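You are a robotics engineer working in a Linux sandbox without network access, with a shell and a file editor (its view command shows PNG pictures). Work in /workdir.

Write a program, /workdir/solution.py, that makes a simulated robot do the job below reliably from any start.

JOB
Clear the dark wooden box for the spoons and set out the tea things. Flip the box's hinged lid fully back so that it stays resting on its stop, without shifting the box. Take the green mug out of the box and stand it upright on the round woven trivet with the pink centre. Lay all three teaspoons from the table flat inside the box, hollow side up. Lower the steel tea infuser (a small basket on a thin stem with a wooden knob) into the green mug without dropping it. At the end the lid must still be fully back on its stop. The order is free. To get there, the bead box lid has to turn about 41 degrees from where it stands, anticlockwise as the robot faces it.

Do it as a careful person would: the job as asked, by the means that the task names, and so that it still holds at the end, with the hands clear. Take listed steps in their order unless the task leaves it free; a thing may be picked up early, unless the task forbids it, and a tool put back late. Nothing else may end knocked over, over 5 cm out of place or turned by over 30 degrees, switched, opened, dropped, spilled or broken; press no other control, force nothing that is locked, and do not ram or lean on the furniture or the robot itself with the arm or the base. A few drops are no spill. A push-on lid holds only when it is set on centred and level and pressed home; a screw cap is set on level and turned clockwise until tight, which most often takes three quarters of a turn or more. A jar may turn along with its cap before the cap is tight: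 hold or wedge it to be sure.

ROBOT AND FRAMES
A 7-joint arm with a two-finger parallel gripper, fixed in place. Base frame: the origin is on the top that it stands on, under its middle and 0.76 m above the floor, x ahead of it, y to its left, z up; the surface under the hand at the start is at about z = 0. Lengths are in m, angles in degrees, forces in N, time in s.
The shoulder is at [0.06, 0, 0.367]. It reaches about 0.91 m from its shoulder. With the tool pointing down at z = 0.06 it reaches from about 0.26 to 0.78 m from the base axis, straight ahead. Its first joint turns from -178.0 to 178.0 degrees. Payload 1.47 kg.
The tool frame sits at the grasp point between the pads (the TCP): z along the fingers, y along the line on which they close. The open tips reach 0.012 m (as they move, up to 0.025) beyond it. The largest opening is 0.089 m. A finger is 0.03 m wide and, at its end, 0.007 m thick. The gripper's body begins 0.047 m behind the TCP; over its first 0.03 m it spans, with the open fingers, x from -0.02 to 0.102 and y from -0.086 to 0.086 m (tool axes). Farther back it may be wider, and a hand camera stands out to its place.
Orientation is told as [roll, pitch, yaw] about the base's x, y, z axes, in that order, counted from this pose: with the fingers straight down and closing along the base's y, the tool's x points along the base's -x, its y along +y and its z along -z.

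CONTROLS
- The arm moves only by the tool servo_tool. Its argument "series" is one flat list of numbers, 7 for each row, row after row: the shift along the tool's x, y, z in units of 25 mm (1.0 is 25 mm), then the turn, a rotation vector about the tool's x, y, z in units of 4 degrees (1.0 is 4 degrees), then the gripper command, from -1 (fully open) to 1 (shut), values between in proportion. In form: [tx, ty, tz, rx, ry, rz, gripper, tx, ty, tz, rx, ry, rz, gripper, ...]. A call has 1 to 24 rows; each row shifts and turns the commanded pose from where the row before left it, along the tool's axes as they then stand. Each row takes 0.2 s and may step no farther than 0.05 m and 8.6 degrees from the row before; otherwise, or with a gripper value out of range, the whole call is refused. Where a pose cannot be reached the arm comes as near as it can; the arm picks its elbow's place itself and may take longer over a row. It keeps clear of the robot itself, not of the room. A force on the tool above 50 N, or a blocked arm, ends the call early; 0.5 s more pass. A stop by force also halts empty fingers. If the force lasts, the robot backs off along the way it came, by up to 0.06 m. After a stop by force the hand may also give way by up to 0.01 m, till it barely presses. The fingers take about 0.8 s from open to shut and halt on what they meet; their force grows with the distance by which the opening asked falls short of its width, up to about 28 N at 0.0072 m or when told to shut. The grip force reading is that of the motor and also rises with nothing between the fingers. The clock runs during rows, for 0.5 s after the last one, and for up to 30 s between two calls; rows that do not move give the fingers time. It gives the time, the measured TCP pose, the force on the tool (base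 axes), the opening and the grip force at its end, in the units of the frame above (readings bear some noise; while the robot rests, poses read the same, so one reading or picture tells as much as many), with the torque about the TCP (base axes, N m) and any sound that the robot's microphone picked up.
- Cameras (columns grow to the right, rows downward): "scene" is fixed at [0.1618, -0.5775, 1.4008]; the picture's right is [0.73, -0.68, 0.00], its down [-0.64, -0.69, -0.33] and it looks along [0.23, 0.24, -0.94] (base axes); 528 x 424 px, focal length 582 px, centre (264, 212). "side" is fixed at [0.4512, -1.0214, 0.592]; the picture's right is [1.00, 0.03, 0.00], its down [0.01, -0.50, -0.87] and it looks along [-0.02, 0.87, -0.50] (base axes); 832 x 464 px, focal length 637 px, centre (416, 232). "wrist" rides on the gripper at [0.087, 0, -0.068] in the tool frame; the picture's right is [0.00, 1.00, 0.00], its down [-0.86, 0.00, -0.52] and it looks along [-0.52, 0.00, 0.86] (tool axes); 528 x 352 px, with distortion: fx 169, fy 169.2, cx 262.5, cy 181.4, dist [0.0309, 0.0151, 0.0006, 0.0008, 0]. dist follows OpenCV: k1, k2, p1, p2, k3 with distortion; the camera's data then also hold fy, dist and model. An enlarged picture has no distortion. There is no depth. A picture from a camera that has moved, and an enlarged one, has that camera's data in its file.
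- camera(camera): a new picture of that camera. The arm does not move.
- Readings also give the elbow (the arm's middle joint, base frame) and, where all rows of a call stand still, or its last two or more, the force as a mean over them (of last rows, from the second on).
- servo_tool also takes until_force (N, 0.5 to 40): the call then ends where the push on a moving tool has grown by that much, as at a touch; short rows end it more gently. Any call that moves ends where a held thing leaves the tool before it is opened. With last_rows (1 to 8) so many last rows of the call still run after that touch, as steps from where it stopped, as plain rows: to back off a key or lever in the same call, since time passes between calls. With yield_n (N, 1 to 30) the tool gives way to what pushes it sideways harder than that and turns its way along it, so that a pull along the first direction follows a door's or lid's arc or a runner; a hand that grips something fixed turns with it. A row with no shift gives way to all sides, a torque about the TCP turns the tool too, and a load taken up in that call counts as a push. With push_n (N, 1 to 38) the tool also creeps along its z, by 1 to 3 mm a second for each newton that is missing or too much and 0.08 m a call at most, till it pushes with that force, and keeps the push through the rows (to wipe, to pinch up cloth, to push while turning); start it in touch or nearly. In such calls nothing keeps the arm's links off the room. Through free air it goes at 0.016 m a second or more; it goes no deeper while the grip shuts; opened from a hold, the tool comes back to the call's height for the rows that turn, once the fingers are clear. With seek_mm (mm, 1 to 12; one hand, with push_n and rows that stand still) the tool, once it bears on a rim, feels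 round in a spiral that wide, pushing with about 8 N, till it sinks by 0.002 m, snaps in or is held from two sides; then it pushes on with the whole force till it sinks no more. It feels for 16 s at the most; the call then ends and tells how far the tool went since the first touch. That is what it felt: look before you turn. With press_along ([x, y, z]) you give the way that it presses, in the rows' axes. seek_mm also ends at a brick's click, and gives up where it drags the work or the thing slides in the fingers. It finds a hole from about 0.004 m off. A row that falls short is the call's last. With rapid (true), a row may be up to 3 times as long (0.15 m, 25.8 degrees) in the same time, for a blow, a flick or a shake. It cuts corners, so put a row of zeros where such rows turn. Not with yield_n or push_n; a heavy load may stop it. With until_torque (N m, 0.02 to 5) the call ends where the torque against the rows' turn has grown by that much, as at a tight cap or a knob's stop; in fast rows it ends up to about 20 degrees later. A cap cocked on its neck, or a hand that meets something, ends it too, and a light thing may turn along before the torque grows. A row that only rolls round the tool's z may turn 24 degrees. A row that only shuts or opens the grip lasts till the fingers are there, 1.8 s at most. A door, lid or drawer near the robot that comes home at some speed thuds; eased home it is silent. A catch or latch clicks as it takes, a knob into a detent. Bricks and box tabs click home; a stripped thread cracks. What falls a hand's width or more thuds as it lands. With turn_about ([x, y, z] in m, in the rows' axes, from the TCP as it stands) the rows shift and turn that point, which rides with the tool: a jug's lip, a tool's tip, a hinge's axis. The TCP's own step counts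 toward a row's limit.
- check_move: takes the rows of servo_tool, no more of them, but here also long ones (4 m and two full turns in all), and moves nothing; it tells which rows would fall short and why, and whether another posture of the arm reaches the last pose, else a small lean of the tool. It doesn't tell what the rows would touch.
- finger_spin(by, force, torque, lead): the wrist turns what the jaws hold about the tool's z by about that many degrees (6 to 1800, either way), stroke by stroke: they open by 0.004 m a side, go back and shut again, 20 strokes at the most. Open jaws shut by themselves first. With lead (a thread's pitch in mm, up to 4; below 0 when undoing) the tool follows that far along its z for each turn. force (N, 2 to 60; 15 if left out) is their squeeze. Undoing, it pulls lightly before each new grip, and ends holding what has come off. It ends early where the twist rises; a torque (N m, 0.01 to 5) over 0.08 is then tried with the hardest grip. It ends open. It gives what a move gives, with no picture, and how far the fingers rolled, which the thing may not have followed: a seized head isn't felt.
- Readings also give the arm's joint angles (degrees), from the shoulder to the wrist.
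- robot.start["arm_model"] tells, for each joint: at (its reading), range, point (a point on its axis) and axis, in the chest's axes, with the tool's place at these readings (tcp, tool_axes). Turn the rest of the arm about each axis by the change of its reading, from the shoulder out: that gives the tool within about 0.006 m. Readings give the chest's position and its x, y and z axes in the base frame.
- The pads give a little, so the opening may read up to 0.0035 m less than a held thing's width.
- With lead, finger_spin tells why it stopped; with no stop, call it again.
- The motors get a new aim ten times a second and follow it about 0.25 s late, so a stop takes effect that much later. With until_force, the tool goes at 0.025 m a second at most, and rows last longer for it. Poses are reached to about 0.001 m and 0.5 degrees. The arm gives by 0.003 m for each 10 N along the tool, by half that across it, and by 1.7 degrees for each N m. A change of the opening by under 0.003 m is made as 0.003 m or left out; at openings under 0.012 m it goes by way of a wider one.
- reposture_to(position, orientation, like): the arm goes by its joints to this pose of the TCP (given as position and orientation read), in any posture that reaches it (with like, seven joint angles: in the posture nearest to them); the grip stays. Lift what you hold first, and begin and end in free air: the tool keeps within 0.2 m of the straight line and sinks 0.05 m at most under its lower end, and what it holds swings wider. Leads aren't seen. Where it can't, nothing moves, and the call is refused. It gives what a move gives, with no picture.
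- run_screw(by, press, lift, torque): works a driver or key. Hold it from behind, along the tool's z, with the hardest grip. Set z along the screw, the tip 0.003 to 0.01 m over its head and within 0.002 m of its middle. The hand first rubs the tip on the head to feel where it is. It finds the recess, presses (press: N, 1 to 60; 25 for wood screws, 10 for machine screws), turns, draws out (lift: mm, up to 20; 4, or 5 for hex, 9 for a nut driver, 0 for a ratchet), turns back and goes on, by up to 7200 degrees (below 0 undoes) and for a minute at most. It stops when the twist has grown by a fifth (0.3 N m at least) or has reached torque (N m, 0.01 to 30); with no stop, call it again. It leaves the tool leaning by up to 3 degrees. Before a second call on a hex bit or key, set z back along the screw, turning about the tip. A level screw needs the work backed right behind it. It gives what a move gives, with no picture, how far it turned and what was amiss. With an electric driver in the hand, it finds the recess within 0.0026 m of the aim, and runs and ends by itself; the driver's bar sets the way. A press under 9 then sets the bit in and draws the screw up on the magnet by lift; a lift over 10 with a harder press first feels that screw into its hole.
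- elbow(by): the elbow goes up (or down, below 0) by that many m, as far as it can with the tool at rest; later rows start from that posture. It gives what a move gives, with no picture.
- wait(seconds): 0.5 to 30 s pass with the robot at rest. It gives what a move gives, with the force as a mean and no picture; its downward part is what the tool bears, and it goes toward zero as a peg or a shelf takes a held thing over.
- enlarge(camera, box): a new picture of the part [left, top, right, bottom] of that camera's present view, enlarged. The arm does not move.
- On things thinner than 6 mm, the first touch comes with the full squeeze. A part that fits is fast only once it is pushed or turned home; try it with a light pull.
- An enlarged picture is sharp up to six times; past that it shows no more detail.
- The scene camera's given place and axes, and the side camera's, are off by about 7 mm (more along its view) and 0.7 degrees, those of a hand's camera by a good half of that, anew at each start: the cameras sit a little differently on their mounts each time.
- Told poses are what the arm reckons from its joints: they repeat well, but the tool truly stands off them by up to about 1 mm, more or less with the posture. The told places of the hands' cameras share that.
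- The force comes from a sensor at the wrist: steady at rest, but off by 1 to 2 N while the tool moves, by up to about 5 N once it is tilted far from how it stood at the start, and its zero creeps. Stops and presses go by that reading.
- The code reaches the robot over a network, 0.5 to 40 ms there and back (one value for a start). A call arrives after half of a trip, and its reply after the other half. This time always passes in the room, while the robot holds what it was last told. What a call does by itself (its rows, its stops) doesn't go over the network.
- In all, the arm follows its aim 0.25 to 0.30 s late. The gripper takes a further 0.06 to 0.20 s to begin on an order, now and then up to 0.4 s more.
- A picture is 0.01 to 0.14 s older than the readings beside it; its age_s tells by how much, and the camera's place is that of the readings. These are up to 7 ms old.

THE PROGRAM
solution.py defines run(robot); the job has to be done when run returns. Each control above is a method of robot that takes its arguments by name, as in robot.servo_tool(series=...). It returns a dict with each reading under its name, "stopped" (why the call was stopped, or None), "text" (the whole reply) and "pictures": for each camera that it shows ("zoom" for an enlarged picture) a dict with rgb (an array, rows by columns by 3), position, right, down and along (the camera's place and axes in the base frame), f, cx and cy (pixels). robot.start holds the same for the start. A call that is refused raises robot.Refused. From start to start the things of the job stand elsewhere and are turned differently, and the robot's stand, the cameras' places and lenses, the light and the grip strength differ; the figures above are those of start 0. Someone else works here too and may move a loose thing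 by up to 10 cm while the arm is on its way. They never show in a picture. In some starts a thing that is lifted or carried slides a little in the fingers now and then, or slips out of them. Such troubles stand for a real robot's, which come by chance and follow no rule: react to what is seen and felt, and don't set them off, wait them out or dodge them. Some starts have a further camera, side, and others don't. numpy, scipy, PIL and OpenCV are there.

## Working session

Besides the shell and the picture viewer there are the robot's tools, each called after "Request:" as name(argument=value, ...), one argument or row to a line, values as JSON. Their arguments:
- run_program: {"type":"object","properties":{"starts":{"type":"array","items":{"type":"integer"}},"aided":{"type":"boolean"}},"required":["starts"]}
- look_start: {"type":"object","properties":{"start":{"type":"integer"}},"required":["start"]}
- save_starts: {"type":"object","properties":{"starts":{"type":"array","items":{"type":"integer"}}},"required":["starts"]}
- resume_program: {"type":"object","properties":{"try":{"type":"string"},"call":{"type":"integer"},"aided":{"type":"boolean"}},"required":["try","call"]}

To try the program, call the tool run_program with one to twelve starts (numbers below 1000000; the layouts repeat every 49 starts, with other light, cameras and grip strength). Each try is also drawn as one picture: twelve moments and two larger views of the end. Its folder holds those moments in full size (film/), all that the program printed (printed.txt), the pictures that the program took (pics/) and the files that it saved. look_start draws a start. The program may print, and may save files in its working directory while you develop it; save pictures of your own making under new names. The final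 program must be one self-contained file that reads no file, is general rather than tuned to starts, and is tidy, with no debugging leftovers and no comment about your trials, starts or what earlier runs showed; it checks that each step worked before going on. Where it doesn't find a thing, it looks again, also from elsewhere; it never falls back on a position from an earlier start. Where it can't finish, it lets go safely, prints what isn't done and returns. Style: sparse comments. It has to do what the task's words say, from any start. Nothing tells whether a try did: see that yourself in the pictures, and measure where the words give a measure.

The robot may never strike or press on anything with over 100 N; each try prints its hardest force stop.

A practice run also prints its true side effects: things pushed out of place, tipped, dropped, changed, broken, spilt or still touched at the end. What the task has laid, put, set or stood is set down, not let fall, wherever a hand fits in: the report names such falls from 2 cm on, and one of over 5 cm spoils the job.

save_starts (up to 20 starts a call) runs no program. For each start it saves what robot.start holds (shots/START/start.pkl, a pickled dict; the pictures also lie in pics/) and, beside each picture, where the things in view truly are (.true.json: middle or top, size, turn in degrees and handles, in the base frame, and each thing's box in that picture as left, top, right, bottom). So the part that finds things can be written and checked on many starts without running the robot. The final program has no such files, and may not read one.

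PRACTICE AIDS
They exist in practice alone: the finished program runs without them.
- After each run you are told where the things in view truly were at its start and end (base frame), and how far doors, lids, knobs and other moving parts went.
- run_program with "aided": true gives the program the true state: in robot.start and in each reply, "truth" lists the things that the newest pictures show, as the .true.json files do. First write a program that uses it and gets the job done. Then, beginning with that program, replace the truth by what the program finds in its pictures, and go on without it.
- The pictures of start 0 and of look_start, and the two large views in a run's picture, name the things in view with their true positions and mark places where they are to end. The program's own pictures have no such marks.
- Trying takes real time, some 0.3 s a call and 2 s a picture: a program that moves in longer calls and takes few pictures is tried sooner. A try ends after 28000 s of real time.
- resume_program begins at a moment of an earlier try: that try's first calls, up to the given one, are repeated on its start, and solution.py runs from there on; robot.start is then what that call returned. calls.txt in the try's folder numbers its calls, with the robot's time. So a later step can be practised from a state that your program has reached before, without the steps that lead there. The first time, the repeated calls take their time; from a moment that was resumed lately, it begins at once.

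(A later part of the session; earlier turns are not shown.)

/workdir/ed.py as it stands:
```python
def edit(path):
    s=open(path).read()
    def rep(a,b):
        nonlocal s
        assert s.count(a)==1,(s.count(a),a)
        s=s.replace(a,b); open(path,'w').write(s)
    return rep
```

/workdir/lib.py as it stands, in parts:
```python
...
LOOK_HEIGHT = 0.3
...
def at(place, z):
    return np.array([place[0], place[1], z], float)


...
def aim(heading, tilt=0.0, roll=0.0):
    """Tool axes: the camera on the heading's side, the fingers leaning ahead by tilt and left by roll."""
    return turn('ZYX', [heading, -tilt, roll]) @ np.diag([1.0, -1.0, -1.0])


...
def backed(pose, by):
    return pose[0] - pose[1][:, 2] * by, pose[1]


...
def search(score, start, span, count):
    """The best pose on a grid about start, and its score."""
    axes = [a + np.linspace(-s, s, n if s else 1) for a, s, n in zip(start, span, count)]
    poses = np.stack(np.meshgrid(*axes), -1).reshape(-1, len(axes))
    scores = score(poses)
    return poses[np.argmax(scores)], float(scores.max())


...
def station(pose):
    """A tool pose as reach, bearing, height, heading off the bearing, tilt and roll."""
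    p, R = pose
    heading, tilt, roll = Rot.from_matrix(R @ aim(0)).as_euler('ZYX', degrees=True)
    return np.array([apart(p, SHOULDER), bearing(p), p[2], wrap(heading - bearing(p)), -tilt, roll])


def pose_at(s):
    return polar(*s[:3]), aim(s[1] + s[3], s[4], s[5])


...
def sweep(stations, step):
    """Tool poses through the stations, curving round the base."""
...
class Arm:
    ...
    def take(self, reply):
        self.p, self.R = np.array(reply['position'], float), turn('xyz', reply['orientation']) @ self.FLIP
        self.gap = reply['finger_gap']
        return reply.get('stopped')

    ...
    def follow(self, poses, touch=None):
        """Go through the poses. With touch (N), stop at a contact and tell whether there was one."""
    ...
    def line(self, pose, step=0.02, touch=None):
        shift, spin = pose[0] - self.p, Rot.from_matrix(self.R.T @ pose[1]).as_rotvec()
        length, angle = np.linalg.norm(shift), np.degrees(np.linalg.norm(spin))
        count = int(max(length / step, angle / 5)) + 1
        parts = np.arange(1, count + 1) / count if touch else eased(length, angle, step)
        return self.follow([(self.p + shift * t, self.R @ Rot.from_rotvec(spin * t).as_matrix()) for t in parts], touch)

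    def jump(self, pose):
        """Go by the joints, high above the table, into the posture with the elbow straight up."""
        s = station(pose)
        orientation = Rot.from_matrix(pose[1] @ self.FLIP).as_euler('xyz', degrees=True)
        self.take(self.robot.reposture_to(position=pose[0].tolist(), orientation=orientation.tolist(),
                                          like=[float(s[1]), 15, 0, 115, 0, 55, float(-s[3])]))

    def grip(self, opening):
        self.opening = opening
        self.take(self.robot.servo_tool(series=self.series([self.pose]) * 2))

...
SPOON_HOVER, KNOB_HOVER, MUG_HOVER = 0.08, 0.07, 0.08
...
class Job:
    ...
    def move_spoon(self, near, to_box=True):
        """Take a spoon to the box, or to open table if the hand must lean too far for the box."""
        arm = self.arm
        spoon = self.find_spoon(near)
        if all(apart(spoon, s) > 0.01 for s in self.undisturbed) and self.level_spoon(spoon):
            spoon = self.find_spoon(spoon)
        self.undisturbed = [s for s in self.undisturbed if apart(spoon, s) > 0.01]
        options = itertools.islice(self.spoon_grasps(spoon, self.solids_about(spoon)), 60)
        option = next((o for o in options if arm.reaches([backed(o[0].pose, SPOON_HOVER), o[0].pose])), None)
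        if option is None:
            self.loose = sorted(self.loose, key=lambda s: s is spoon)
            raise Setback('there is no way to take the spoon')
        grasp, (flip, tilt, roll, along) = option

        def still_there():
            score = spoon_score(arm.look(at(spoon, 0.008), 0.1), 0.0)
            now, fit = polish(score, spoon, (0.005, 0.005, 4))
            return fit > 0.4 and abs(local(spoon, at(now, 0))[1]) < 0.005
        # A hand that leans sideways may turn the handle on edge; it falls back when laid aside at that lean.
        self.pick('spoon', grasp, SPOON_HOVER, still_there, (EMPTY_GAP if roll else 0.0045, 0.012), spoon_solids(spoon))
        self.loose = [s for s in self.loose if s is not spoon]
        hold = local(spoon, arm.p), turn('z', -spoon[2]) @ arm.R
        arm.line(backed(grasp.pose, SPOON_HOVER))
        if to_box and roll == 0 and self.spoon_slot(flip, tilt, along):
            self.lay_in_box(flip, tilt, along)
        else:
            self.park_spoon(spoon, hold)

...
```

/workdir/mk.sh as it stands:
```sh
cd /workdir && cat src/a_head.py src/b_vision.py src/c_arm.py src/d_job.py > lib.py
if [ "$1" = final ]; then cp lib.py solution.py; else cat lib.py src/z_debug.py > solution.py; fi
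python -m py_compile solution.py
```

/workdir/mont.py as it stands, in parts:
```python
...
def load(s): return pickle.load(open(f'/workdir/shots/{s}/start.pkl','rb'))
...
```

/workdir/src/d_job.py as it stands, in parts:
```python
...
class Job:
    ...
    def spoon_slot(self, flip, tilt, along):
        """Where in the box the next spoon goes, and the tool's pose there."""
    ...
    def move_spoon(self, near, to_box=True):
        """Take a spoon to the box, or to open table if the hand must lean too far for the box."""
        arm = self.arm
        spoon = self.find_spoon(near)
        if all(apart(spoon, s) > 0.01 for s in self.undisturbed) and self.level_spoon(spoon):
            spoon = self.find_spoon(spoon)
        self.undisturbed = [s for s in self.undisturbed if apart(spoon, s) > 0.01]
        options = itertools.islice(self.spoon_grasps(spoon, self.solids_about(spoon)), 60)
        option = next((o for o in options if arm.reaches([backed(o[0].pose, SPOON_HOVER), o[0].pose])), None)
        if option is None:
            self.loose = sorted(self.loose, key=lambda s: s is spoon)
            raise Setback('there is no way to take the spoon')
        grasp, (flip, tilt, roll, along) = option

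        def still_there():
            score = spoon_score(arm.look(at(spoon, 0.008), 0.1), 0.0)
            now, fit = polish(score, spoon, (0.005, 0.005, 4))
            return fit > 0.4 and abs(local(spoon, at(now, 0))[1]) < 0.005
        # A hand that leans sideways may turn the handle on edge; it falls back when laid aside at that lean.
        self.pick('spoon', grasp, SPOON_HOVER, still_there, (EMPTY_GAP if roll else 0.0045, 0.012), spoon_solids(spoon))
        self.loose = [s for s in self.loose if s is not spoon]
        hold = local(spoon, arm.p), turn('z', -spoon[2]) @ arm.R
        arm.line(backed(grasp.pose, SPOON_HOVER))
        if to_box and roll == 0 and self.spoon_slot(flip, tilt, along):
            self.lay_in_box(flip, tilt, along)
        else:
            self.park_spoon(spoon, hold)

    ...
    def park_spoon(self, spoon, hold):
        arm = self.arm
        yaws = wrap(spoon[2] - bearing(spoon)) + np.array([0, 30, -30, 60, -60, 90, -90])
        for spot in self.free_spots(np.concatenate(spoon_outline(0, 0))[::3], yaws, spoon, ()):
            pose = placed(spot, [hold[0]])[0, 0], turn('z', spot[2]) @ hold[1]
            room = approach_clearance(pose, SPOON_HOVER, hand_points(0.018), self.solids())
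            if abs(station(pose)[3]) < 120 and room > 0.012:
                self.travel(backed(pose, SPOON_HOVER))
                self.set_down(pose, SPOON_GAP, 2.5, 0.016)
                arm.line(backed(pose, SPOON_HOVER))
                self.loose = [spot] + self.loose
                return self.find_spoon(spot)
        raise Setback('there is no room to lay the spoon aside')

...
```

Request:
run_program(
  starts=[142,143],
  aided=true,
)

```text
start 142: the program ran to its end; ended at 291 s after 178 calls; force stops 0; side effects: none; picture: runs/018_start142/film.png
truly, at the start (base frame, m): bead box lid middle [0.65, 0.105, 0.124], turned to 58.6 degrees (shut 0.0, open 100.0); mug middle [0.648, 0.075, 0.054], turned 0.0 degrees; round weaving middle [0.387, 0.336, 0.021], turned 0.0 degrees; teaspoon middle [0.354, -0.082, 0.007], turned 105.0 degrees; bead box top [0.65, 0.07, 0.006], turned 0.0 degrees; teaspoon middle [0.515, -0.083, 0.007], turned 155.0 degrees; teaspoon middle [0.367, 0.135, 0.007], turned 9.0 degrees; filled tea infuser middle [0.768, 0.294, 0.07], turned -79.0 degrees
truly, at the end (base frame, m): bead box lid middle [0.65, 0.159, 0.132], turned to 100.0 degrees (shut 0.0, open 100.0); mug middle [0.407, 0.344, 0.07], turned 0.0 degrees; round weaving middle [0.387, 0.336, 0.019], turned 0.0 degrees; teaspoon middle [0.63, 0.087, 0.013], turned 180.0 degrees; bead box top [0.65, 0.07, 0.006], turned 0.0 degrees; teaspoon middle [0.628, 0.036, 0.013], turned 179.0 degrees; teaspoon middle [0.674, 0.062, 0.013], turned 0.0 degrees; filled tea infuser middle [0.388, 0.346, 0.1], turned -115.0 degrees; bead box middle [0.65, 0.07, 0.028], turned 0.0 degrees; count key middle [0.76, 0.189, 0.02], slid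 to -0.0 (shut 0.0, open 0.003); row counter middle [0.76, 0.205, 0.01], turned 0.0 degrees; red clear key middle [0.775, 0.223, 0.02], slid to -0.0 (shut 0.0, open 0.003); ten-centimetre embroidery hoop middle [0.495, 0.312, 0.005], turned 159.0 degrees; ten-centimetre embroidery hoop outer ring middle [0.496, 0.316, 0.005], turned 159.0 degrees; smallest embroidery hoop middle [0.598, 0.344, 0.014], turned 100.0 degrees; smallest embroidery hoop outer ring middle [0.602, 0.345, 0.014], turned 100.0 degrees
truly, parts that move: bead box lid turns from 0 (shut) to 100 (open) degrees: 58.6 at the start, 58.6 to 100 on the way, 100 at the end; tea bag tag turns from -35 (shut) to 35 (open) degrees: 1.2 at the start, 0.6 to 1.2 on the way, 0.6 at the end; count key slides from 0 (shut) to 3 (open) mm: -0 at the start, -0 to -0 on the way, -0 at the end; red clear key slides from 0 (shut) to 3 (open) mm: -0 at the start, -0 to -0 on the way, -0 at the end; smallest embroidery hoop screw turns from 0 (shut) to 360 (open) degrees: 0 at the start, 0 to 0 on the way, 0 at the end; ten-centimetre embroidery hoop screw turns from 0 (shut) to 360 (open) degrees: 0 at the start, 0 to 0 on the way, 0 at the end
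All done.
clock 290.8 real 356 cpu 28

start 143: the program ran to its end; ended at 304 s after 198 calls; force stops 0; side effects: none; picture: runs/018_start143/film.png
truly, at the start (base frame, m): bead box lid middle [0.7, 0.105, 0.124], turned to 58.6 degrees (shut 0.0, open 100.0); mug middle [0.698, 0.075, 0.054], turned 0.0 degrees; round weaving middle [0.437, 0.336, 0.021], turned 0.0 degrees; teaspoon middle [0.47, -0.078, 0.007], turned -21.0 degrees; bead box top [0.7, 0.07, 0.006], turned 0.0 degrees; teaspoon middle [0.231, 0.114, 0.007], turned -19.0 degrees; teaspoon middle [0.452, 0.175, 0.007], turned 29.0 degrees; filled tea infuser middle [0.692, 0.25, 0.07], turned 69.0 degrees; tea bag tag middle [0.302, 0.418, 0.063], turned to 1.2 degrees (shut -35.0, open 35.0); cream mug middle [0.332, 0.444, 0.061], turned 0.0 degrees; long speckled yarn middle [0.311, 0.286, 0.006]; short speckled yarn middle [0.323, 0.284, 0.005]; fringed mug rug middle [0.354, 0.431, 0.005], turned 41.0 degrees; charcoal yarn middle [0.309, 0.277, 0.004]; blue-grey yarn middle [0.284, 0.286, 0.005]; thick speckled yarn middle [0.304, 0.26, 0.007]
truly, at the end (base frame, m): bead box lid middle [0.7, 0.159, 0.132], turned to 100.0 degrees (shut 0.0, open 100.0); mug middle [0.465, 0.337, 0.07], turned 0.0 degrees; round weaving middle [0.438, 0.337, 0.019], turned -1.0 degrees; teaspoon middle [0.723, 0.037, 0.013], turned 0.0 degrees; bead box top [0.7, 0.07, 0.006], turned 0.0 degrees; teaspoon middle [0.679, 0.062, 0.013], turned -1.0 degrees; teaspoon middle [0.723, 0.088, 0.013], turned 3.0 degrees; filled tea infuser middle [0.444, 0.339, 0.099], turned 88.0 degrees; bead box middle [0.7, 0.07, 0.028], turned 0.0 degrees; count key middle [0.81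, 0.189, 0.02], slid to -0.0 (shut 0.0, open 0.003); row counter middle [0.81, 0.205, 0.01], turned 0.0 degrees; ten-centimetre embroidery hoop middle [0.545, 0.312, 0.005], turned 159.0 degrees; ten-centimetre embroidery hoop outer ring middle [0.546, 0.316, 0.005], turned 159.0 degrees; smallest embroidery hoop middle [0.648, 0.344, 0.014], turned 100.0 degrees; smallest embroidery hoop outer ring middle [0.652, 0.345, 0.014], turned 100.0 degrees; plain bamboo ring middle [0.646, 0.346, 0.005], turned 0.0 degrees
truly, parts that move: bead box lid turns from 0 (shut) to 100 (open) degrees: 58.6 at the start, 58.6 to 100 on the way, 100 at the end; tea bag tag turns from -35 (shut) to 35 (open) degrees: 1.2 at the start, -0.7 to 1.2 on the way, -0.1 at the end; count key slides from 0 (shut) to 3 (open) mm: -0 at the start, -0 to -0 on the way, -0 at the end; smallest embroidery hoop screw turns from 0 (shut) to 360 (open) degrees: 0 at the start, 0 to 0 on the way, 0 at the end; ten-centimetre embroidery hoop screw turns from 0 (shut) to 360 (open) degrees: 0 at the start, 0 to 0 on the way, 0 at the end; red clear key slides from 0 (shut) to 3 (open) mm: -0 at the start, -0 to -0 on the way, -0 at the end
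lay spoon 2 in the box: the grip missed
All done.
clock 304.2 real 1110 cpu 28
```

```bash
cd /workdir && cat > solution.py <<'E'
def run(robot):
    print(robot.start['text'][:1500])
E
grep -n -B1 -A14 "> lay_in_box" runs/018_start143/log.txt | grep servo | cut -c1-220 | head -12
```

```text
165- 134.6 #90   . servo_tool 7  [0.4694, -0.0776, 0.1065] [0.1, 0.1, 158.4] F [0.0, -0.1, -0.1] [0.02, -0.01, 0.0] gap 0.0068 q [-8.9, 15.8, -1.7, 140.2, 0.9, 24.0, 10.3]    7.4s
167- 139.3 #91   . servo_tool 15  [0.7233, 0.0407, 0.1147] [2.9, 0.1, 179.7] F [0.2, -0.2, 0.0] [0.03, 0.02, 0.0] gap 0.0068 q [2.8, 53.3, 2.2, 72.6, -5.8, 54.3, 7.8]    17.7s
171- 140.1 #93   . servo_tool 1  [0.722, 0.04, 0.1082] [2.9, 0.0, 179.7] F [-0.1, -0.1, 0.0] [0.02, -0.02, 0.01] gap 0.0068 q [2.8, 53.7, 2.2, 73.1, -5.8, 53.6, 7.9]    3.4s
173- 143.2 #94   . servo_tool 13 2.5 [0.7216, 0.0381, 0.0436] [2.9, 0.0, -179.8] F [-0.3, 0.0, 0.0] [0.0, -0.05, 0.02] gap 0.0068 q [2.8, 61.1, 1.9, 71.0, -6.1, 48.3, 7.6]    14.0s
174- 146.5 #95   . servo_tool 16 2.5 [0.7236, 0.0376, 0.0314] [2.9, -0.1, 179.7] F [-0.1, -0.1, 0.6] [0.03, -0.02, 0.01] gap 0.0068 q [2.9, 63.1, 1.7, 69.4, -6.0, 47.9, 8.0] stopped in row 14: the force on the tool chang
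175- 147.6 #96   . servo_tool 2  [0.7238, 0.0374, 0.0319] [2.9, 0.0, 179.7] F [0.0, -0.8, 1.4] [0.01, -0.06, 0.0] gap 0.0128 q [2.9, 63.0, 1.7, 69.5, -6.0, 47.9, 8.0]    4.5s
176- 150.3 #97   . servo_tool 11  [0.7219, 0.0415, 0.1132] [2.9, 0.0, 179.7] F [-0.1, -0.1, 0.1] [0.02, -0.03, 0.01] gap 0.0128 q [3.0, 53.3, 2.0, 72.9, -5.6, 54.2, 7.8]    12.4s
177- 152.6 #98   . servo_tool 8  [0.7191, 0.0429, 0.2994] [0.5, -0.1, -180.0] F [-0.3, 0.0, 0.0] [0.0, -0.05, 0.01] gap 0.0128 q [1.9, 41.7, 3.5, 61.8, -2.9, 76.7, 5.1]    9.5s
178- 154.3 #99   . servo_tool 2  [0.7192, 0.0426, 0.2993] [0.5, -0.1, -180.0] F [-0.2, 0.0, -0.1] [0.0, -0.03, 0.01] gap 0.0884 q [1.8, 41.8, 3.5, 61.7, -2.9, 76.7, 5.1]    7.5s
180- 156.3 #101   . servo_tool 1  [0.65, 0.0193, 0.2992] [0.1, -0.2, 180.0] F [-0.2, -0.1, 0.1] [0.01, -0.05, 0.01] gap 0.0884 q [1.8, 24.8, 0.2, 88.6, -0.2, 66.9, 2.0]    3.5s
227- 195.7 #131   . servo_tool 7  [0.4746, 0.0985, 0.1065] [0.1, -0.1, -157.3] F [-0.2, 0.1, -0.3] [-0.01, -0.04, 0.0] gap 0.0068 q [16.6, 17.2, -3.0, 138.0, 1.9, 25.0, -10.6]    9.3s
229- 200.5 #132   . servo_tool 16  [0.7225, 0.0802, 0.1144] [-3.9, 0.2, -179.9] F [-0.3, 0.0, -0.1] [0.0, -0.05, 0.01] gap 0.0068 q [8.8, 53.5, -4.5, 72.7, 9.3, 53.6, 0.6]    24.2s
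```

Request:
resume_program(
  try="017_start143",
  call=143,
  aided=true,
)

```text
start 143: the program ran to its end; ended at 226 s after 0 calls; force stops 0; side effects: teaspoon is still touched; picture: runs/019_start143/film.png
truly, at the start (base frame, m): bead box lid middle [0.7, 0.105, 0.124], turned to 58.6 degrees (shut 0.0, open 100.0); mug middle [0.698, 0.075, 0.054], turned 0.0 degrees; round weaving middle [0.437, 0.336, 0.021], turned 0.0 degrees; teaspoon middle [0.47, -0.078, 0.007], turned -21.0 degrees; bead box top [0.7, 0.07, 0.006], turned 0.0 degrees; teaspoon middle [0.231, 0.114, 0.007], turned -19.0 degrees; teaspoon middle [0.452, 0.175, 0.007], turned 29.0 degrees; filled tea infuser middle [0.692, 0.25, 0.07], turned 69.0 degrees; tea bag tag middle [0.302, 0.418, 0.063], turned to 1.2 degrees (shut -35.0, open 35.0); cream mug middle [0.332, 0.444, 0.061], turned 0.0 degrees; long speckled yarn middle [0.311, 0.286, 0.006]; short speckled yarn middle [0.323, 0.284, 0.005]; fringed mug rug middle [0.354, 0.431, 0.005], turned 41.0 degrees; charcoal yarn middle [0.309, 0.277, 0.004]; blue-grey yarn middle [0.284, 0.286, 0.005]; thick speckled yarn middle [0.304, 0.26, 0.007]
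truly, at the end (base frame, m): bead box lid middle [0.7, 0.159, 0.132], turned to 100.0 degrees (shut 0.0, open 100.0); mug middle [0.464, 0.334, 0.071], turned 0.0 degrees; round weaving middle [0.437, 0.337, 0.019], turned -1.0 degrees; teaspoon middle [0.723, 0.037, 0.013], turned 0.0 degrees; bead box top [0.7, 0.07, 0.006], turned 0.0 degrees; teaspoon middle [0.632, 0.063, 0.142], turned -5.0 degrees; teaspoon middle [0.723, 0.086, 0.013], turned -1.0 degrees; filled tea infuser middle [0.692, 0.25, 0.07], turned 69.0 degrees; bead box middle [0.7, 0.07, 0.028], turned 0.0 degrees; count key middle [0.81, 0.189, 0.02], slid to -0.0 (shut 0.0, open 0.003); row counter middle [0.81, 0.205, 0.01], turned 0.0 degrees; ten-centimetre embroidery hoop middle [0.545, 0.311, 0.005], turned 159.0 degrees; ten-centimetre embroidery hoop outer ring middle [0.546, 0.316, 0.005], turned 159.0 degrees; smallest embroidery hoop middle [0.648, 0.344, 0.014], turned 100.0 degrees; smallest embroidery hoop outer ring middle [0.652, 0.345, 0.014], turned 100.0 degrees; plain bamboo ring middle [0.646, 0.346, 0.005], turned 0.0 degrees
truly, parts that move: bead box lid turns from 0 (shut) to 100 (open) degrees: 58.6 at the start, 58.6 to 100 on the way, 100 at the end; tea bag tag turns from -35 (shut) to 35 (open) degrees: 1.2 at the start, -0.2 to 1.2 on the way, -0 at the end; count key slides from 0 (shut) to 3 (open) mm: -0 at the start, -0 to -0 on the way, -0 at the end; smallest embroidery hoop screw turns from 0 (shut) to 360 (open) degrees: 0 at the start, 0 to 0 on the way, 0 at the end; ten-centimetre embroidery hoop screw turns from 0 (shut) to 360 (open) degrees: 0 at the start, 0 to 0 on the way, 0 at the end; red clear key slides from 0 (shut) to 3 (open) mm: -0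 at the start, -0 to -0 on the way, -0 at the end
clock: 226.0
position: [0.6306, 0.0624, 0.16]
orientation: [0.0, 0.1, 174.9]
force: [-0.6, 0.3, -1.3]
wrist_torque: [-0.02, -0.08, 0.02]
finger_gap: 0.0068
grasp_force: 27.0
joint angles: [-3.2, 81.5, 66.7, 26.6, 114.6, -87.4, -153.8]
elbow: [0.3551, 0.0318, 0.39]
out of reach, approached as far as the arm can: row 2 (row 2: the arm is stretched; short by 0.006 m and 1.0 degrees)
joints allow a turn about the tool's z of: [330.0, -20.0]
chest position: [-0.0, -0.0001, 0.3669]
chest axes: [[1.0, -0.0002, -0.0001], [0.0002, 1.0, 0.0], [0.0001, 0.0, 1.0]]
```

```bash
cd /workdir && cat > q6.py <<'E'
import re,glob,sys,numpy as np
for f in sorted(glob.glob(f'runs/{sys.argv[1]}*/log.txt')):
    rows=[]
    for l in open(f):
        m=re.search(r'#(\d+)\s+\. (\w+) (\d+) (\S*) (\[.*?\]) (\[.*?\]) F .* gap (\S+) q (\[.*?\])',l)
        if m: rows.append((int(m[1]),m[2][:5],int(m[3]),eval(m[5]),eval(m[6]),float(m[7]),eval(m[8])))
    bad=[i for i,r in enumerate(rows) if r[6][5]<8 or abs(r[6][2])>35 or abs(r[6][4])>50]
    if not bad: continue
    print(f[5:-8]); last=None
    for i in sorted(set(bad)|{i+1 for i in bad}|{i-1 for i in bad}):
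        if i>=len(rows): continue
        r=rows[i]; p=r[3]
        key=np.array(r[6])
        if last is not None and np.abs(key-last).max()<12: continue
        last=key
        print('  ',r[0],r[1],r[2],f'r {np.hypot(p[0]-.06,p[1]):.3f} z {p[2]:.3f}',np.round(r[4]).astype(int).tolist(),r[5],np.round(r[6]).astype(int).tolist())
E
python q6.py 016 | head -70; python q6.py 018; python - <<'E'
import pickle
s=pickle.load(open('/workdir/shots/0/start.pkl','rb'))
m=s['arm_model']
print({k:v for k,v in m.items() if k!='joints'} if isinstance(m,dict) else type(m))
for j in (m['joints'] if 'joints' in m else []): print(j)
E
```

```text
016_start0
   80 servo 8 r 0.271 z 0.107 [0, 0, 82] 0.03 [-45, -5, -27, 169, -9, 15, 35]
   82 servo 15 r 0.272 z 0.033 [0, 0, 81] 0.0296 [-67, 20, 6, 164, 34, -4, 4]
   87 servo 7 r 0.271 z 0.107 [0, 0, 81] 0.0067 [-37, -5, -36, 169, -12, 16, 38]
   88 servo 23 r 0.635 z 0.114 [3, 0, 135] 0.0067 [-34, 48, -13, 84, 9, 49, -4]
   105 servo 8 r 0.297 z 0.106 [0, 0, 137] 0.03 [-33, 0, 0, 164, 0, 16, 10]
   107 servo 15 r 0.297 z 0.033 [0, 0, 136] 0.03 [-33, 20, 0, 161, 0, -1, 10]
   112 servo 7 r 0.295 z 0.106 [0, 0, 137] 0.0067 [-32, -1, 0, 165, 0, 16, 10]
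   167 servo 5 r 0.493 z 0.278 [0, 34, 113] 0.0155 [17, 2, -13, 128, -46, 47, 103]
   168 servo 20 r 0.493 z 0.178 [0, 34, 113] 0.0155 [17, 15, -15, 131, -55, 35, 116]
016_start1
   79 servo 8 r 0.371 z 0.107 [0, 0, -167] 0.0296 [-7, 10, -2, 149, 1, 21, -22]
   81 servo 15 r 0.371 z 0.034 [0, 0, -167] 0.0296 [-8, 25, 0, 147, 2, 8, -23]
   86 servo 7 r 0.371 z 0.107 [0, 0, -167] 0.0067 [-7, 10, -2, 150, 1, 21, -22]
   104 servo 17 r 0.243 z 0.106 [0, 0, -96] 0.0304 [22, -10, -20, 174, -13, 15, -70]
   106 servo 15 r 0.243 z 0.033 [0, 0, -96] 0.0304 [1, 18, 12, 169, 26, -8, -98]
   111 servo 7 r 0.243 z 0.107 [0, 0, -96] 0.0067 [27, -10, -27, 174, -16, 16, -69]
016_start21
   103 servo 10 r 0.357 z 0.060 [0, 0, 145] 0.0211 [-6, 18, 1, 151, -1, 10, 31]
   139 servo 10 r 0.242 z 0.108 [0, 0, 119] 0.0304 [-25, -10, 10, 174, 6, 16, 41]
   141 servo 15 r 0.242 z 0.032 [0, 0, 119] 0.0304 [-14, 18, -8, 170, -18, -9, 58]
   146 servo 7 r 0.243 z 0.107 [0, 0, 119] 0.0064 [-33, -10, 21, 174, 13, 15, 36]
   164 servo 8 r 0.281 z 0.106 [0, 0, -154] 0.0304 [16, -3, -2, 167, 0, 16, -12]
   166 servo 15 r 0.281 z 0.034 [0, 0, -154] 0.0304 [14, 19, 1, 164, 3, -3, -15]
   171 servo 7 r 0.280 z 0.107 [0, 0, -154] 0.0069 [17, -3, -3, 167, -2, 16, -11]
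   198 servo 2 r 0.807 z 0.160 [0, 37, -157] 0.0148 [28, 61, -7, 68, 15, 14, -9]
   199 servo 24 r 0.563 z 0.291 [0, 37, 178] 0.0148 [122, 27, -76, 125, -9, 25, 63]
   200 servo 11 r 0.448 z 0.298 [0, 37, 166] 0.0148 [164, 33, -101, 136, -6, 42, 81]
   202 servo 5 r 0.473 z 0.279 [0, 38, 166] 0.0148 [150, 31, -94, 136, -9, 34, 79]
   203 servo 20 r 0.474 z 0.179 [1, 37, 166] 0.0148 [130, 37, -71, 139, -6, 20, 85]
   206 servo 6 r 0.454 z 0.226 [0, 38, 166] 0.0456 [148, 34, -85, 140, -7, 30, 86]
   207 servo 4 r 0.454 z 0.300 [0, 20, 166] 0.0456 [163, 18, -108, 131, -1, 48, 70]
   209 repos 0 r 0.476 z 0.300 [0, 0, -134] 0.0888 [42, 3, 4, 118, 0, 59, 0]
016_start23
   79 servo 14 r 0.276 z 0.107 [0, 0, -129] 0.0305 [4, -4, -15, 168, -4, 16, -58]
   81 servo 15 r 0.277 z 0.034 [0, 0, -129] 0.0305 [-10, 19, 4, 164, 15, -4, -73]
   86 servo 7 r 0.276 z 0.107 [0, 0, -129] 0.0067 [4, -4, -16, 168, -3, 16, -59]
   106 servo 15 r 0.377 z 0.033 [0, 0, -174] 0.0295 [18, 26, 1, 146, -1, 8, 14]
016_start24
   80 servo 2 r 0.270 z 0.300 [0, 0, 96] 0.03 [-52, -45, -28, 155, -21, 68, 19]
   81 servo 8 r 0.223 z 0.107 [0, 0, 110] 0.03 [-53, -16, -45, 176, -38, 18, 9]
   83 servo 15 r 0.224 z 0.033 [0, 0, 110] 0.03 [-104, 23, 34, 168, 62, -14, -64]
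   88 servo 7 r 0.223 z 0.107 [0, 0, 111] 0.0068 [-145, 24, 75, 155, 127, -29, -132]
   89 servo 24 r 0.535 z 0.114 [3, 0, 135] 0.0068 [-70, 72, 61, 68, 117, -73, -145]
   97 servo 8 r 0.536 z 0.300 [0, 0, 135] 0.0127 [-66, 63, 69, 49, 123, -93, -156]
   99 repos 0 r 0.509 z 0.300 [0, 0, 135] 0.0883 [-44, 9, -4, 111, 1, 60, -3]
   107 servo 8 r 0.201 z 0.107 [0, 0, 176] 0.03 [0, -20, -32, 181, -32, 19, 4]
   109 servo 15 r 0.204 z 0.032 [0, 0, 176] 0.03 [-4, 19, -21, 176, -24, -16, 3]
   114 servo 7 r 0.202 z 0.107 [0, 0, 176] 0.0065 [-1, -19, -32, 181, -33, 18, 5]
   115 servo 21 r 0.538 z 0.113 [-4, 0, 135] 0.0065 [-10, 38, -35, 111, 38, 43, -22]
   122 servo 8 r 0.537 z 0.299 [0, 0, 135] 0.0127 [1, 20, -48, 104, 16, 64, -7]
   124 repos 0 r 0.509 z 0.300 [0, 0, 135] 0.0887 [-43, 9, -5, 111, 1, 60, -3]
016_start25
   79 servo 15 r 0.200 z 0.107 [0, 0, -117] 0.0304 [23, -20, -35, 181, -37, 19, -38]
   81 servo 15 r 0.201 z 0.034 [0, 0, -117] 0.0304 [13, 18, -16, 177, -19, -15, -46]
   86 servo 7 r 0.201 z 0.107 [0, 0, -117] 0.0084 [24, -20, -36, 181, -38, 19, -38]
   87 servo 23 r 0.645 z 0.114 [3, 0, -180] 0.0084 [28, 55, -33, 79, 29, 55, -11]
   94 servo 7 r 0.645 z 0.300 [0, 0, -180] 0.0128 [26, 42, -35, 68, 23, 76, -8]
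   96 repos 0 r 0.593 z 0.300 [0, 0, 180] 0.0889 [2, 25, 0, 88, 0, 67, 2]
   104 servo 8 r 0.306 z 0.107 [0, 0, -168] 0.0304 [19, 1, 3, 162, 1, 17, 10]
   106 servo 15 r 0.307 z 0.034 [0, 0, -168] 0.0304 [22, 21, -1, 159, -4, 0, 14]
   111 servo 7 r 0.306 z 0.107 [0, 0, -169] 0.0068 [18, 1, 4, 162, -1, 17, 12]
   162 servo 2 r 0.805 z 0.158 [0, 37, -159] 0.0147 [26, 61, -7, 68, 16, 15, -10]
   163 servo 24 r 0.560 z 0.291 [0, 37, 172] 0.0147 [121, 29, -75, 123, -8, 30, 68]
   164 servo 8 r 0.487 z 0.297 [-1, 36, 162] 0.0147 [147, 31, -91, 130, -6, 41, 81]
   166 servo 5 r 0.513 z 0.277 [-1, 36, 163] 0.0147 [132, 30, -83, 129, -7, 34, 76]
   167 servo 20 r 0.512 z 0.176 [0, 37, 162] 0.0147 [117, 39, -65, 132, -2, 20, 80]
   170 servo 6 r 0.492 z 0.224 [0, 37, 162] 0.0451 [132, 35, -76, 133, -4, 30, 82]
   171 servo 4 r 0.493 z 0.300 [0, 20, 163] 0.0451 [137, 16, -86, 123, -4, 48, 71]
   173 repos 0 r 0.516 z 0.300 [0, 0, -138] 0.0889 [43, 10, 0, 109, 0, 61, 0]
018_start142
   104 servo 13 r 0.305 z 0.107 [0, 0, 106] 0.0304 [-25, 1, 10, 162, -1, 17, 59]
   106 servo 15 r 0.306 z 0.034 [0, 0, 106] 0.0304 [-19, 21, 1, 159, -11, 0, 66]
   111 servo 7 r 0.305 z 0.107 [0, 0, 106] 0.0069 [-24, 1, 9, 162, -1, 17, 59]
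   129 servo 8 r 0.334 z 0.107 [0, 0, -171] 0.03 [21, 5, 3, 157, -2, 19, 16]
   131 servo 15 r 0.335 z 0.033 [0, 0, -171] 0.03 [22, 23, 1, 154, -4, 4, 18]
   136 servo 7 r 0.334 z 0.107 [0, 0, -171] 0.0069 [20, 5, 4, 157, -1, 18, 15]
   166 servo 4 r 0.474 z 0.277 [0, 25, 166] 0.0155 [86, -1, -30, 131, -35, 46, 93]
   167 servo 20 r 0.475 z 0.179 [0, 25, 166] 0.0155 [90, 13, -37, 135, -34, 28, 97]
   170 servo 6 r 0.461 z 0.233 [0, 26, 166] 0.0449 [93, 3, -35, 135, -36, 41, 100]
018_start143
   149 servo 12 r 0.205 z 0.107 [0, 0, 160] 0.0304 [21, -18, 22, 181, 24, 17, 39]
   151 servo 15 r 0.207 z 0.034 [0, 0, 160] 0.0304 [24, 18, 15, 176, 19, -14, 40]
   156 servo 7 r 0.205 z 0.107 [0, 0, 160] 0.0068 [23, -18, 19, 181, 19, 17, 43]
{'at': [72.72, -49.59, -45.75, 127.27, -33.07, 91.76, -142.05], 'range': [[-175.0, 175.0], [-116.0, 118.0], [-175.0, 175.0], [-3.0, 181.0], [-175.0, 175.0], [-95.0, 178.0], [-175.0, 175.0]], 'point': [[0.06, 0.0, 0.0], [0.06, 0.0, 0.0], [-0.0063, -0.213, 0.19], [0.0367, -0.2015, 0.2178], [0.3311, -0.0256, 0.2931], [0.3311, -0.0256, 0.2931], [0.391, 0.0212, 0.1961]], 'axis': [[0.0, 0.0, 1.0], [-0.9549, 0.297, 0.0], [-0.2261, -0.7271, 0.6482], [-0.5284, 0.6506, 0.5455], [0.7882, 0.6147, 0.0303], [-0.615, 0.7886, 0.0001], [-0.0003, -0.0001, -1.0]], 'slides': [False, False, False, False, False, False, False], 'tcp': [0.391, 0.0211, 0.0463], 'tool_axes': [[-1.0, -0.0001, 0.0003], [-0.0001, 1.0, -0.0001], [-0.0003, -0.0001, -1.0]]}Exception ignored on flushing sys.stdout:
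BrokenPipeError: [Errno 32] Broken pipe
```

```bash
cd /workdir && python - <<'E'
from ed import edit
rep=edit('src/c_arm.py')
rep("""        self.gap = reply['finger_gap']
""","""        self.gap, self.wrist_bend = reply['finger_gap'], reply['joint angles'][5]
""")
rep("""    def grip(self, opening):
""","""    def unwind(self):
        \"\"\"Close to the base the wrist may pass over to its other side, which costs reach; bring it back.\"\"\"
        if self.wrist_bend < 0:
            self.line((at(self.p, 0.22), self.R))
            s = station(self.pose)
            with suppress(self.robot.Refused):
                self.jump(pose_at([0.33, s[1], LOOK_HEIGHT, s[3], 0, 0]))

    def grip(self, opening):
""")
rep=edit('src/d_job.py')
rep("""        arm.line(backed(grasp.pose, SPOON_HOVER))
        if to_box""","""        arm.line(backed(grasp.pose, SPOON_HOVER))
        arm.unwind()
        if to_box""")
E
sh mk.sh final; cat lib.py > solution.py; cat >> solution.py <<'E'

def run(robot):
    import pickle
    def show(r):
        print(r['clock'], r['position'], r['orientation'], r['finger_gap'], r['joint angles'], r['stopped'])
    show(robot.start)
    robot.start['pictures'] = robot.camera(camera='wrist')['pictures']
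    arm = Arm(robot); arm.opening = 0.0
    def spoon():
        for q in robot.camera(camera='wrist')['truth']:
            if q['name'] == 'teaspoon' and q['centre'][2] > 0.04:
                print('  spoon', np.round((np.array(q['centre']) - arm.p) @ arm.R, 4), q['yaw'] - station(arm.pose)[1] - station(arm.pose)[3], q['tilt'])
    take = arm.take
    def t(r):
        show(r); return take(r)
    arm.take = t
    spoon()
    arm.unwind()
    spoon()
    arm.follow(sweep([station(arm.pose), station((np.array([0.678, 0.062, 0.16]), aim(0)))], 0.03))
    spoon()
E
```

```text
(no output)
```

Request:
resume_program(
  try="017_start143",
  call=141,
  aided=true,
)

```text
start 143: the program crashed; ended at 226 s after 6 calls; force stops 0; side effects: teaspoon is still touched; picture: runs/020_start143/film.png
truly, at the start (base frame, m): bead box lid middle [0.7, 0.105, 0.124], turned to 58.6 degrees (shut 0.0, open 100.0); mug middle [0.698, 0.075, 0.054], turned 0.0 degrees; round weaving middle [0.437, 0.336, 0.021], turned 0.0 degrees; teaspoon middle [0.47, -0.078, 0.007], turned -21.0 degrees; bead box top [0.7, 0.07, 0.006], turned 0.0 degrees; teaspoon middle [0.231, 0.114, 0.007], turned -19.0 degrees; teaspoon middle [0.452, 0.175, 0.007], turned 29.0 degrees; filled tea infuser middle [0.692, 0.25, 0.07], turned 69.0 degrees; tea bag tag middle [0.302, 0.418, 0.063], turned to 1.2 degrees (shut -35.0, open 35.0); cream mug middle [0.332, 0.444, 0.061], turned 0.0 degrees; long speckled yarn middle [0.311, 0.286, 0.006]; short speckled yarn middle [0.323, 0.284, 0.005]; fringed mug rug middle [0.354, 0.431, 0.005], turned 41.0 degrees; charcoal yarn middle [0.309, 0.277, 0.004]; blue-grey yarn middle [0.284, 0.286, 0.005]; thick speckled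 yarn middle [0.304, 0.26, 0.007]
truly, at the end (base frame, m): bead box lid middle [0.7, 0.159, 0.132], turned to 100.0 degrees (shut 0.0, open 100.0); mug middle [0.464, 0.334, 0.071], turned 0.0 degrees; round weaving middle [0.437, 0.337, 0.019], turned -1.0 degrees; teaspoon middle [0.723, 0.037, 0.013], turned 0.0 degrees; bead box top [0.7, 0.07, 0.006], turned 0.0 degrees; teaspoon middle [0.629, 0.089, 0.15], turned -3.0 degrees; teaspoon middle [0.723, 0.086, 0.013], turned -1.0 degrees; filled tea infuser middle [0.692, 0.25, 0.07], turned 69.0 degrees; bead box middle [0.7, 0.07, 0.028], turned 0.0 degrees; count key middle [0.81, 0.189, 0.02], slid to -0.0 (shut 0.0, open 0.003); row counter middle [0.81, 0.205, 0.01], turned 0.0 degrees; ten-centimetre embroidery hoop middle [0.545, 0.311, 0.005], turned 159.0 degrees; ten-centimetre embroidery hoop outer ring middle [0.546, 0.316, 0.005], turned 159.0 degrees; smallest embroidery hoop middle [0.648, 0.344, 0.014], turned 100.0 degrees; smallest embroidery hoop outer ring middle [0.652, 0.345, 0.014], turned 100.0 degrees; plain bamboo ring middle [0.646, 0.346, 0.005], turned 0.0 degrees
truly, parts that move: bead box lid turns from 0 (shut) to 100 (open) degrees: 58.6 at the start, 58.6 to 100 on the way, 100 at the end; tea bag tag turns from -35 (shut) to 35 (open) degrees: 1.2 at the start, -0.2 to 1.2 on the way, -0 at the end; count key slides from 0 (shut) to 3 (open) mm: -0 at the start, -0 to -0 on the way, -0 at the end; smallest embroidery hoop screw turns from 0 (shut) to 360 (open) degrees: 0 at the start, 0 to 0 on the way, 0 at the end; ten-centimetre embroidery hoop screw turns from 0 (shut) to 360 (open) degrees: 0 at the start, 0 to 0 on the way, 0 at the end; red clear key slides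 from 0 (shut) to 3 (open) mm: -0 at the start, -0 to -0 on the way, -0 at the end
218.3 [0.2308, 0.1147, 0.1069] [-0.3, -0.1, 159.8] 0.0068 [-31.1, 20.6, 79.9, 158.5, 129.4, -26.4, -64.3] None
  spoon [0.0014 0.0003 0.0179] 0.20000000000000284 2
220.7 [0.2303, 0.1147, 0.2199] [-0.2, 0.0, 159.8] 0.0068 [-67.8, 33.6, 121.2, 152.7, 143.4, -52.2, -77.2] None
  spoon [0.0009 0.0005 0.0179] 0.19999999999999574 2
225.6 [0.6273, 0.0887, 0.1681] [-0.1, 0.5, 177.6] 0.0068 [-4.6, 82.3, 78.5, 33.8, 103.6, -89.7, -149.2] None
Traceback (most recent call last):
  File "solution.py", line 1427, in run
    arm.follow(sweep([station(arm.pose), station((np.array([0.678, 0.062, 0.16]), aim(0)))], 0.03))
    ~~~~~~~~~~^^^^^^^^^^^^^^^^^^^^^^^^^^^^^^^^^^^^^^^^^^^^^^^^^^^^^^^^^^^^^^^^^^^^^^^^^^^^^^^^^^^^^
  File "solution.py", line 671, in follow
    raise Setback('the arm fell short of its aim')
<run_path>.Setback: the arm fell short of its aim
```

```bash
cd /workdir && cat lib.py > solution.py; cat >> solution.py <<'E'

def run(robot):
    def show(r):
        print(r['clock'], r['position'], r['orientation'], r['finger_gap'], r['joint angles'], r['stopped'])
    robot.start['pictures'] = robot.camera(camera='wrist')['pictures']
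    arm = Arm(robot); arm.opening = 0.0
    def spoon():
        for q in robot.camera(camera='wrist')['truth']:
            if q['name'] == 'teaspoon' and q['centre'][2] > 0.04:
                print('  spoon', np.round((np.array(q['centre']) - arm.p) @ arm.R, 4), q['yaw'] - station(arm.pose)[1] - station(arm.pose)[3], q['tilt'])
    take = arm.take
    def t(r):
        show(r); return take(r)
    arm.take = t
    s = station(arm.pose)
    for r, z in ((None, None), (s[0], 0.16), (s[0], 0.22), (0.33, 0.22), (0.33, 0.3), (0.42, 0.3)):
        if r: arm.line(pose_at([r, s[1], z, s[3], 0, 0]))
        for R, Z in ((0.33, 0.3), (0.42, 0.3), (0.42, 0.4), (0.3, 0.2)):
            try:
                arm.jump(pose_at([R, s[1], Z, s[3], 0, 0])); print('ok', r, z, R, Z); spoon(); return
            except robot.Refused as e:
                print(r, z, R, Z, str(e)[:200])
E
```

```text
(no output)
```

Request:
resume_program(
  try="017_start143",
  call=141,
  aided=true,
)

```text
start 143: the program ran to its end; ended at 228 s after 30 calls; force stops 0; side effects: teaspoon is still touched; picture: runs/021_start143/film.png
truly, at the start (base frame, m): bead box lid middle [0.7, 0.105, 0.124], turned to 58.6 degrees (shut 0.0, open 100.0); mug middle [0.698, 0.075, 0.054], turned 0.0 degrees; round weaving middle [0.437, 0.336, 0.021], turned 0.0 degrees; teaspoon middle [0.47, -0.078, 0.007], turned -21.0 degrees; bead box top [0.7, 0.07, 0.006], turned 0.0 degrees; teaspoon middle [0.231, 0.114, 0.007], turned -19.0 degrees; teaspoon middle [0.452, 0.175, 0.007], turned 29.0 degrees; filled tea infuser middle [0.692, 0.25, 0.07], turned 69.0 degrees; tea bag tag middle [0.302, 0.418, 0.063], turned to 1.2 degrees (shut -35.0, open 35.0); cream mug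 middle [0.332, 0.444, 0.061], turned 0.0 degrees; long speckled yarn middle [0.311, 0.286, 0.006]; short speckled yarn middle [0.323, 0.284, 0.005]; fringed mug rug middle [0.354, 0.431, 0.005], turned 41.0 degrees; charcoal yarn middle [0.309, 0.277, 0.004]; blue-grey yarn middle [0.284, 0.286, 0.005]; thick speckled yarn middle [0.304, 0.26, 0.007]
truly, at the end (base frame, m): bead box lid middle [0.7, 0.159, 0.132], turned to 100.0 degrees (shut 0.0, open 100.0); mug middle [0.464, 0.334, 0.071], turned 0.0 degrees; round weaving middle [0.437, 0.337, 0.019], turned -1.0 degrees; teaspoon middle [0.723, 0.037, 0.013], turned 0.0 degrees; bead box top [0.7, 0.07, 0.006], turned 0.0 degrees; teaspoon middle [0.41, 0.234, 0.281], turned -21.0 degrees; teaspoon middle [0.723, 0.086, 0.013], turned -1.0 degrees; filled tea infuser middle [0.692, 0.25, 0.07], turned 69.0 degrees; short speckled yarn middle [0.322, 0.284, 0.005]; thick speckled yarn middle [0.302, 0.258, 0.007]; long speckled yarn middle [0.311, 0.285, 0.006]; slate yarn middle [0.31, 0.271, 0.003]; charcoal yarn middle [0.309, 0.277, 0.004]; tea bag tag middle [0.304, 0.418, 0.062], turned to -0.0 degrees (shut -35.0, open 35.0); blue-grey yarn middle [0.285, 0.286, 0.005]; cream mug middle [0.333, 0.443, 0.06], turned 0.0 degrees
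truly, parts that move: bead box lid turns from 0 (shut) to 100 (open) degrees: 58.6 at the start, 58.6 to 100 on the way, 100 at the end; tea bag tag turns from -35 (shut) to 35 (open) degrees: 1.2 at the start, -0 to 1.2 on the way, -0 at the end
None None 0.33 0.3 it found no way there; nothing moved
None None 0.42 0.3 it found no way there; nothing moved
None None 0.42 0.4 it found no way there; nothing moved
None None 0.3 0.2 it found no way there; nothing moved
219.6 [0.2304, 0.1147, 0.1609] [0.1, 0.5, 159.8] 0.0068 [-56.3, 24.0, 106.1, 156.0, 139.9, -38.1, -75.1] None
0.20573947117653432 0.16 0.33 0.3 it found no way there; nothing moved
0.20573947117653432 0.16 0.42 0.3 it found no way there; nothing moved
0.20573947117653432 0.16 0.42 0.4 it found no way there; nothing moved
0.20573947117653432 0.16 0.3 0.2 it found no way there; nothing moved
221.2 [0.2307, 0.1147, 0.2189] [0.1, -0.3, 159.9] 0.0068 [-66.9, 33.4, 120.2, 152.4, 143.4, -52.4, -77.4] None
0.20573947117653432 0.22 0.33 0.3 it found no way there; nothing moved
0.20573947117653432 0.22 0.42 0.3 it found no way there; nothing moved
0.20573947117653432 0.22 0.42 0.4 it found no way there; nothing moved
0.20573947117653432 0.22 0.3 0.2 it found no way there; nothing moved
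223.7 [0.3344, 0.1833, 0.2196] [-0.1, 0.0, 159.9] 0.0068 [-30.8, 33.4, 83.2, 127.0, 138.9, -56.2, -83.0] None
0.33 0.22 0.33 0.3 it found no way there; nothing moved
0.33 0.22 0.42 0.3 it found no way there; nothing moved
0.33 0.22 0.42 0.4 it found no way there; nothing moved
0.33 0.22 0.3 0.2 it found no way there; nothing moved
225.6 [0.3339, 0.1843, 0.3016] [-0.1, 0.0, 159.9] 0.0068 [-39.4, 31.1, 95.2, 119.7, 146.1, -67.3, -88.8] None
0.33 0.3 0.33 0.3 it found no way there; nothing moved
0.33 0.3 0.42 0.3 it found no way there; nothing moved
0.33 0.3 0.42 0.4 it found no way there; nothing moved
0.33 0.3 0.3 0.2 it found no way there; nothing moved
227.5 [0.4092, 0.2342, 0.2991] [0.1, -0.1, 159.4] 0.0068 [-14.9, 42.2, 77.1, 97.8, 137.6, -75.6, -88.7] None
0.42 0.3 0.33 0.3 it found no way there; nothing moved
0.42 0.3 0.42 0.3 it found no way there; nothing moved
0.42 0.3 0.42 0.4 it found no way there; nothing moved
0.42 0.3 0.3 0.2 it found no way there; nothing moved
```

```bash
cd /workdir && python - <<'E'
from ed import edit
rep=edit('src/c_arm.py')
rep("""    def unwind(self):
        \"\"\"Close to the base the wrist may pass over to its other side, which costs reach; bring it back.\"\"\"
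        if self.wrist_bend < 0:
            self.line((at(self.p, 0.22), self.R))
            s = station(self.pose)
            with suppress(self.robot.Refused):
                self.jump(pose_at([0.33, s[1], LOOK_HEIGHT, s[3], 0, 0]))

""","")
rep=edit('src/d_job.py')
rep("""        arm.unwind()
        if to_box and roll == 0 and self.spoon_slot(flip, tilt, along):
""","""        # Close to the base the wrist may bend over to its other side, which shortens the reach.
        if to_box and roll == 0 and arm.wrist_bend > 0 and self.spoon_slot(flip, tilt, along):
""")
rep("""            if abs(station(pose)[3]) < 120 and room > 0.012:
""","""            if abs(station(pose)[3]) < 120 and room > 0.012 and (arm.wrist_bend > 0 or station(pose)[0] < 0.5):
""")
rep("""Take a spoon to the box, or to open table if the hand must lean too far for the box.""","""Take a spoon to the box, or to open table if the hold does not suit the box.""")
E
sh mk.sh; python q6.py 01[346] 2>/dev/null | awk '/^0/{r=$0} /z 0.1[01]/{ if ($0 ~ /, -[0-9]+, -?[0-9]+\]$/ ) print r,$0}' | head -20
```

```text
013_start20    85 servo 7 r 0.220 z 0.108 [0, 0, 116] 0.0071 [-134, 22, 74, 155, 130, -28, -130]
013_start20    86 servo 22 r 0.544 z 0.115 [3, 0, 134] 0.0071 [-67, 73, 59, 62, 118, -74, -147]
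016_start24    88 servo 7 r 0.223 z 0.107 [0, 0, 111] 0.0068 [-145, 24, 75, 155, 127, -29, -132]
016_start24    89 servo 24 r 0.535 z 0.114 [3, 0, 135] 0.0068 [-70, 72, 61, 68, 117, -73, -145]
```

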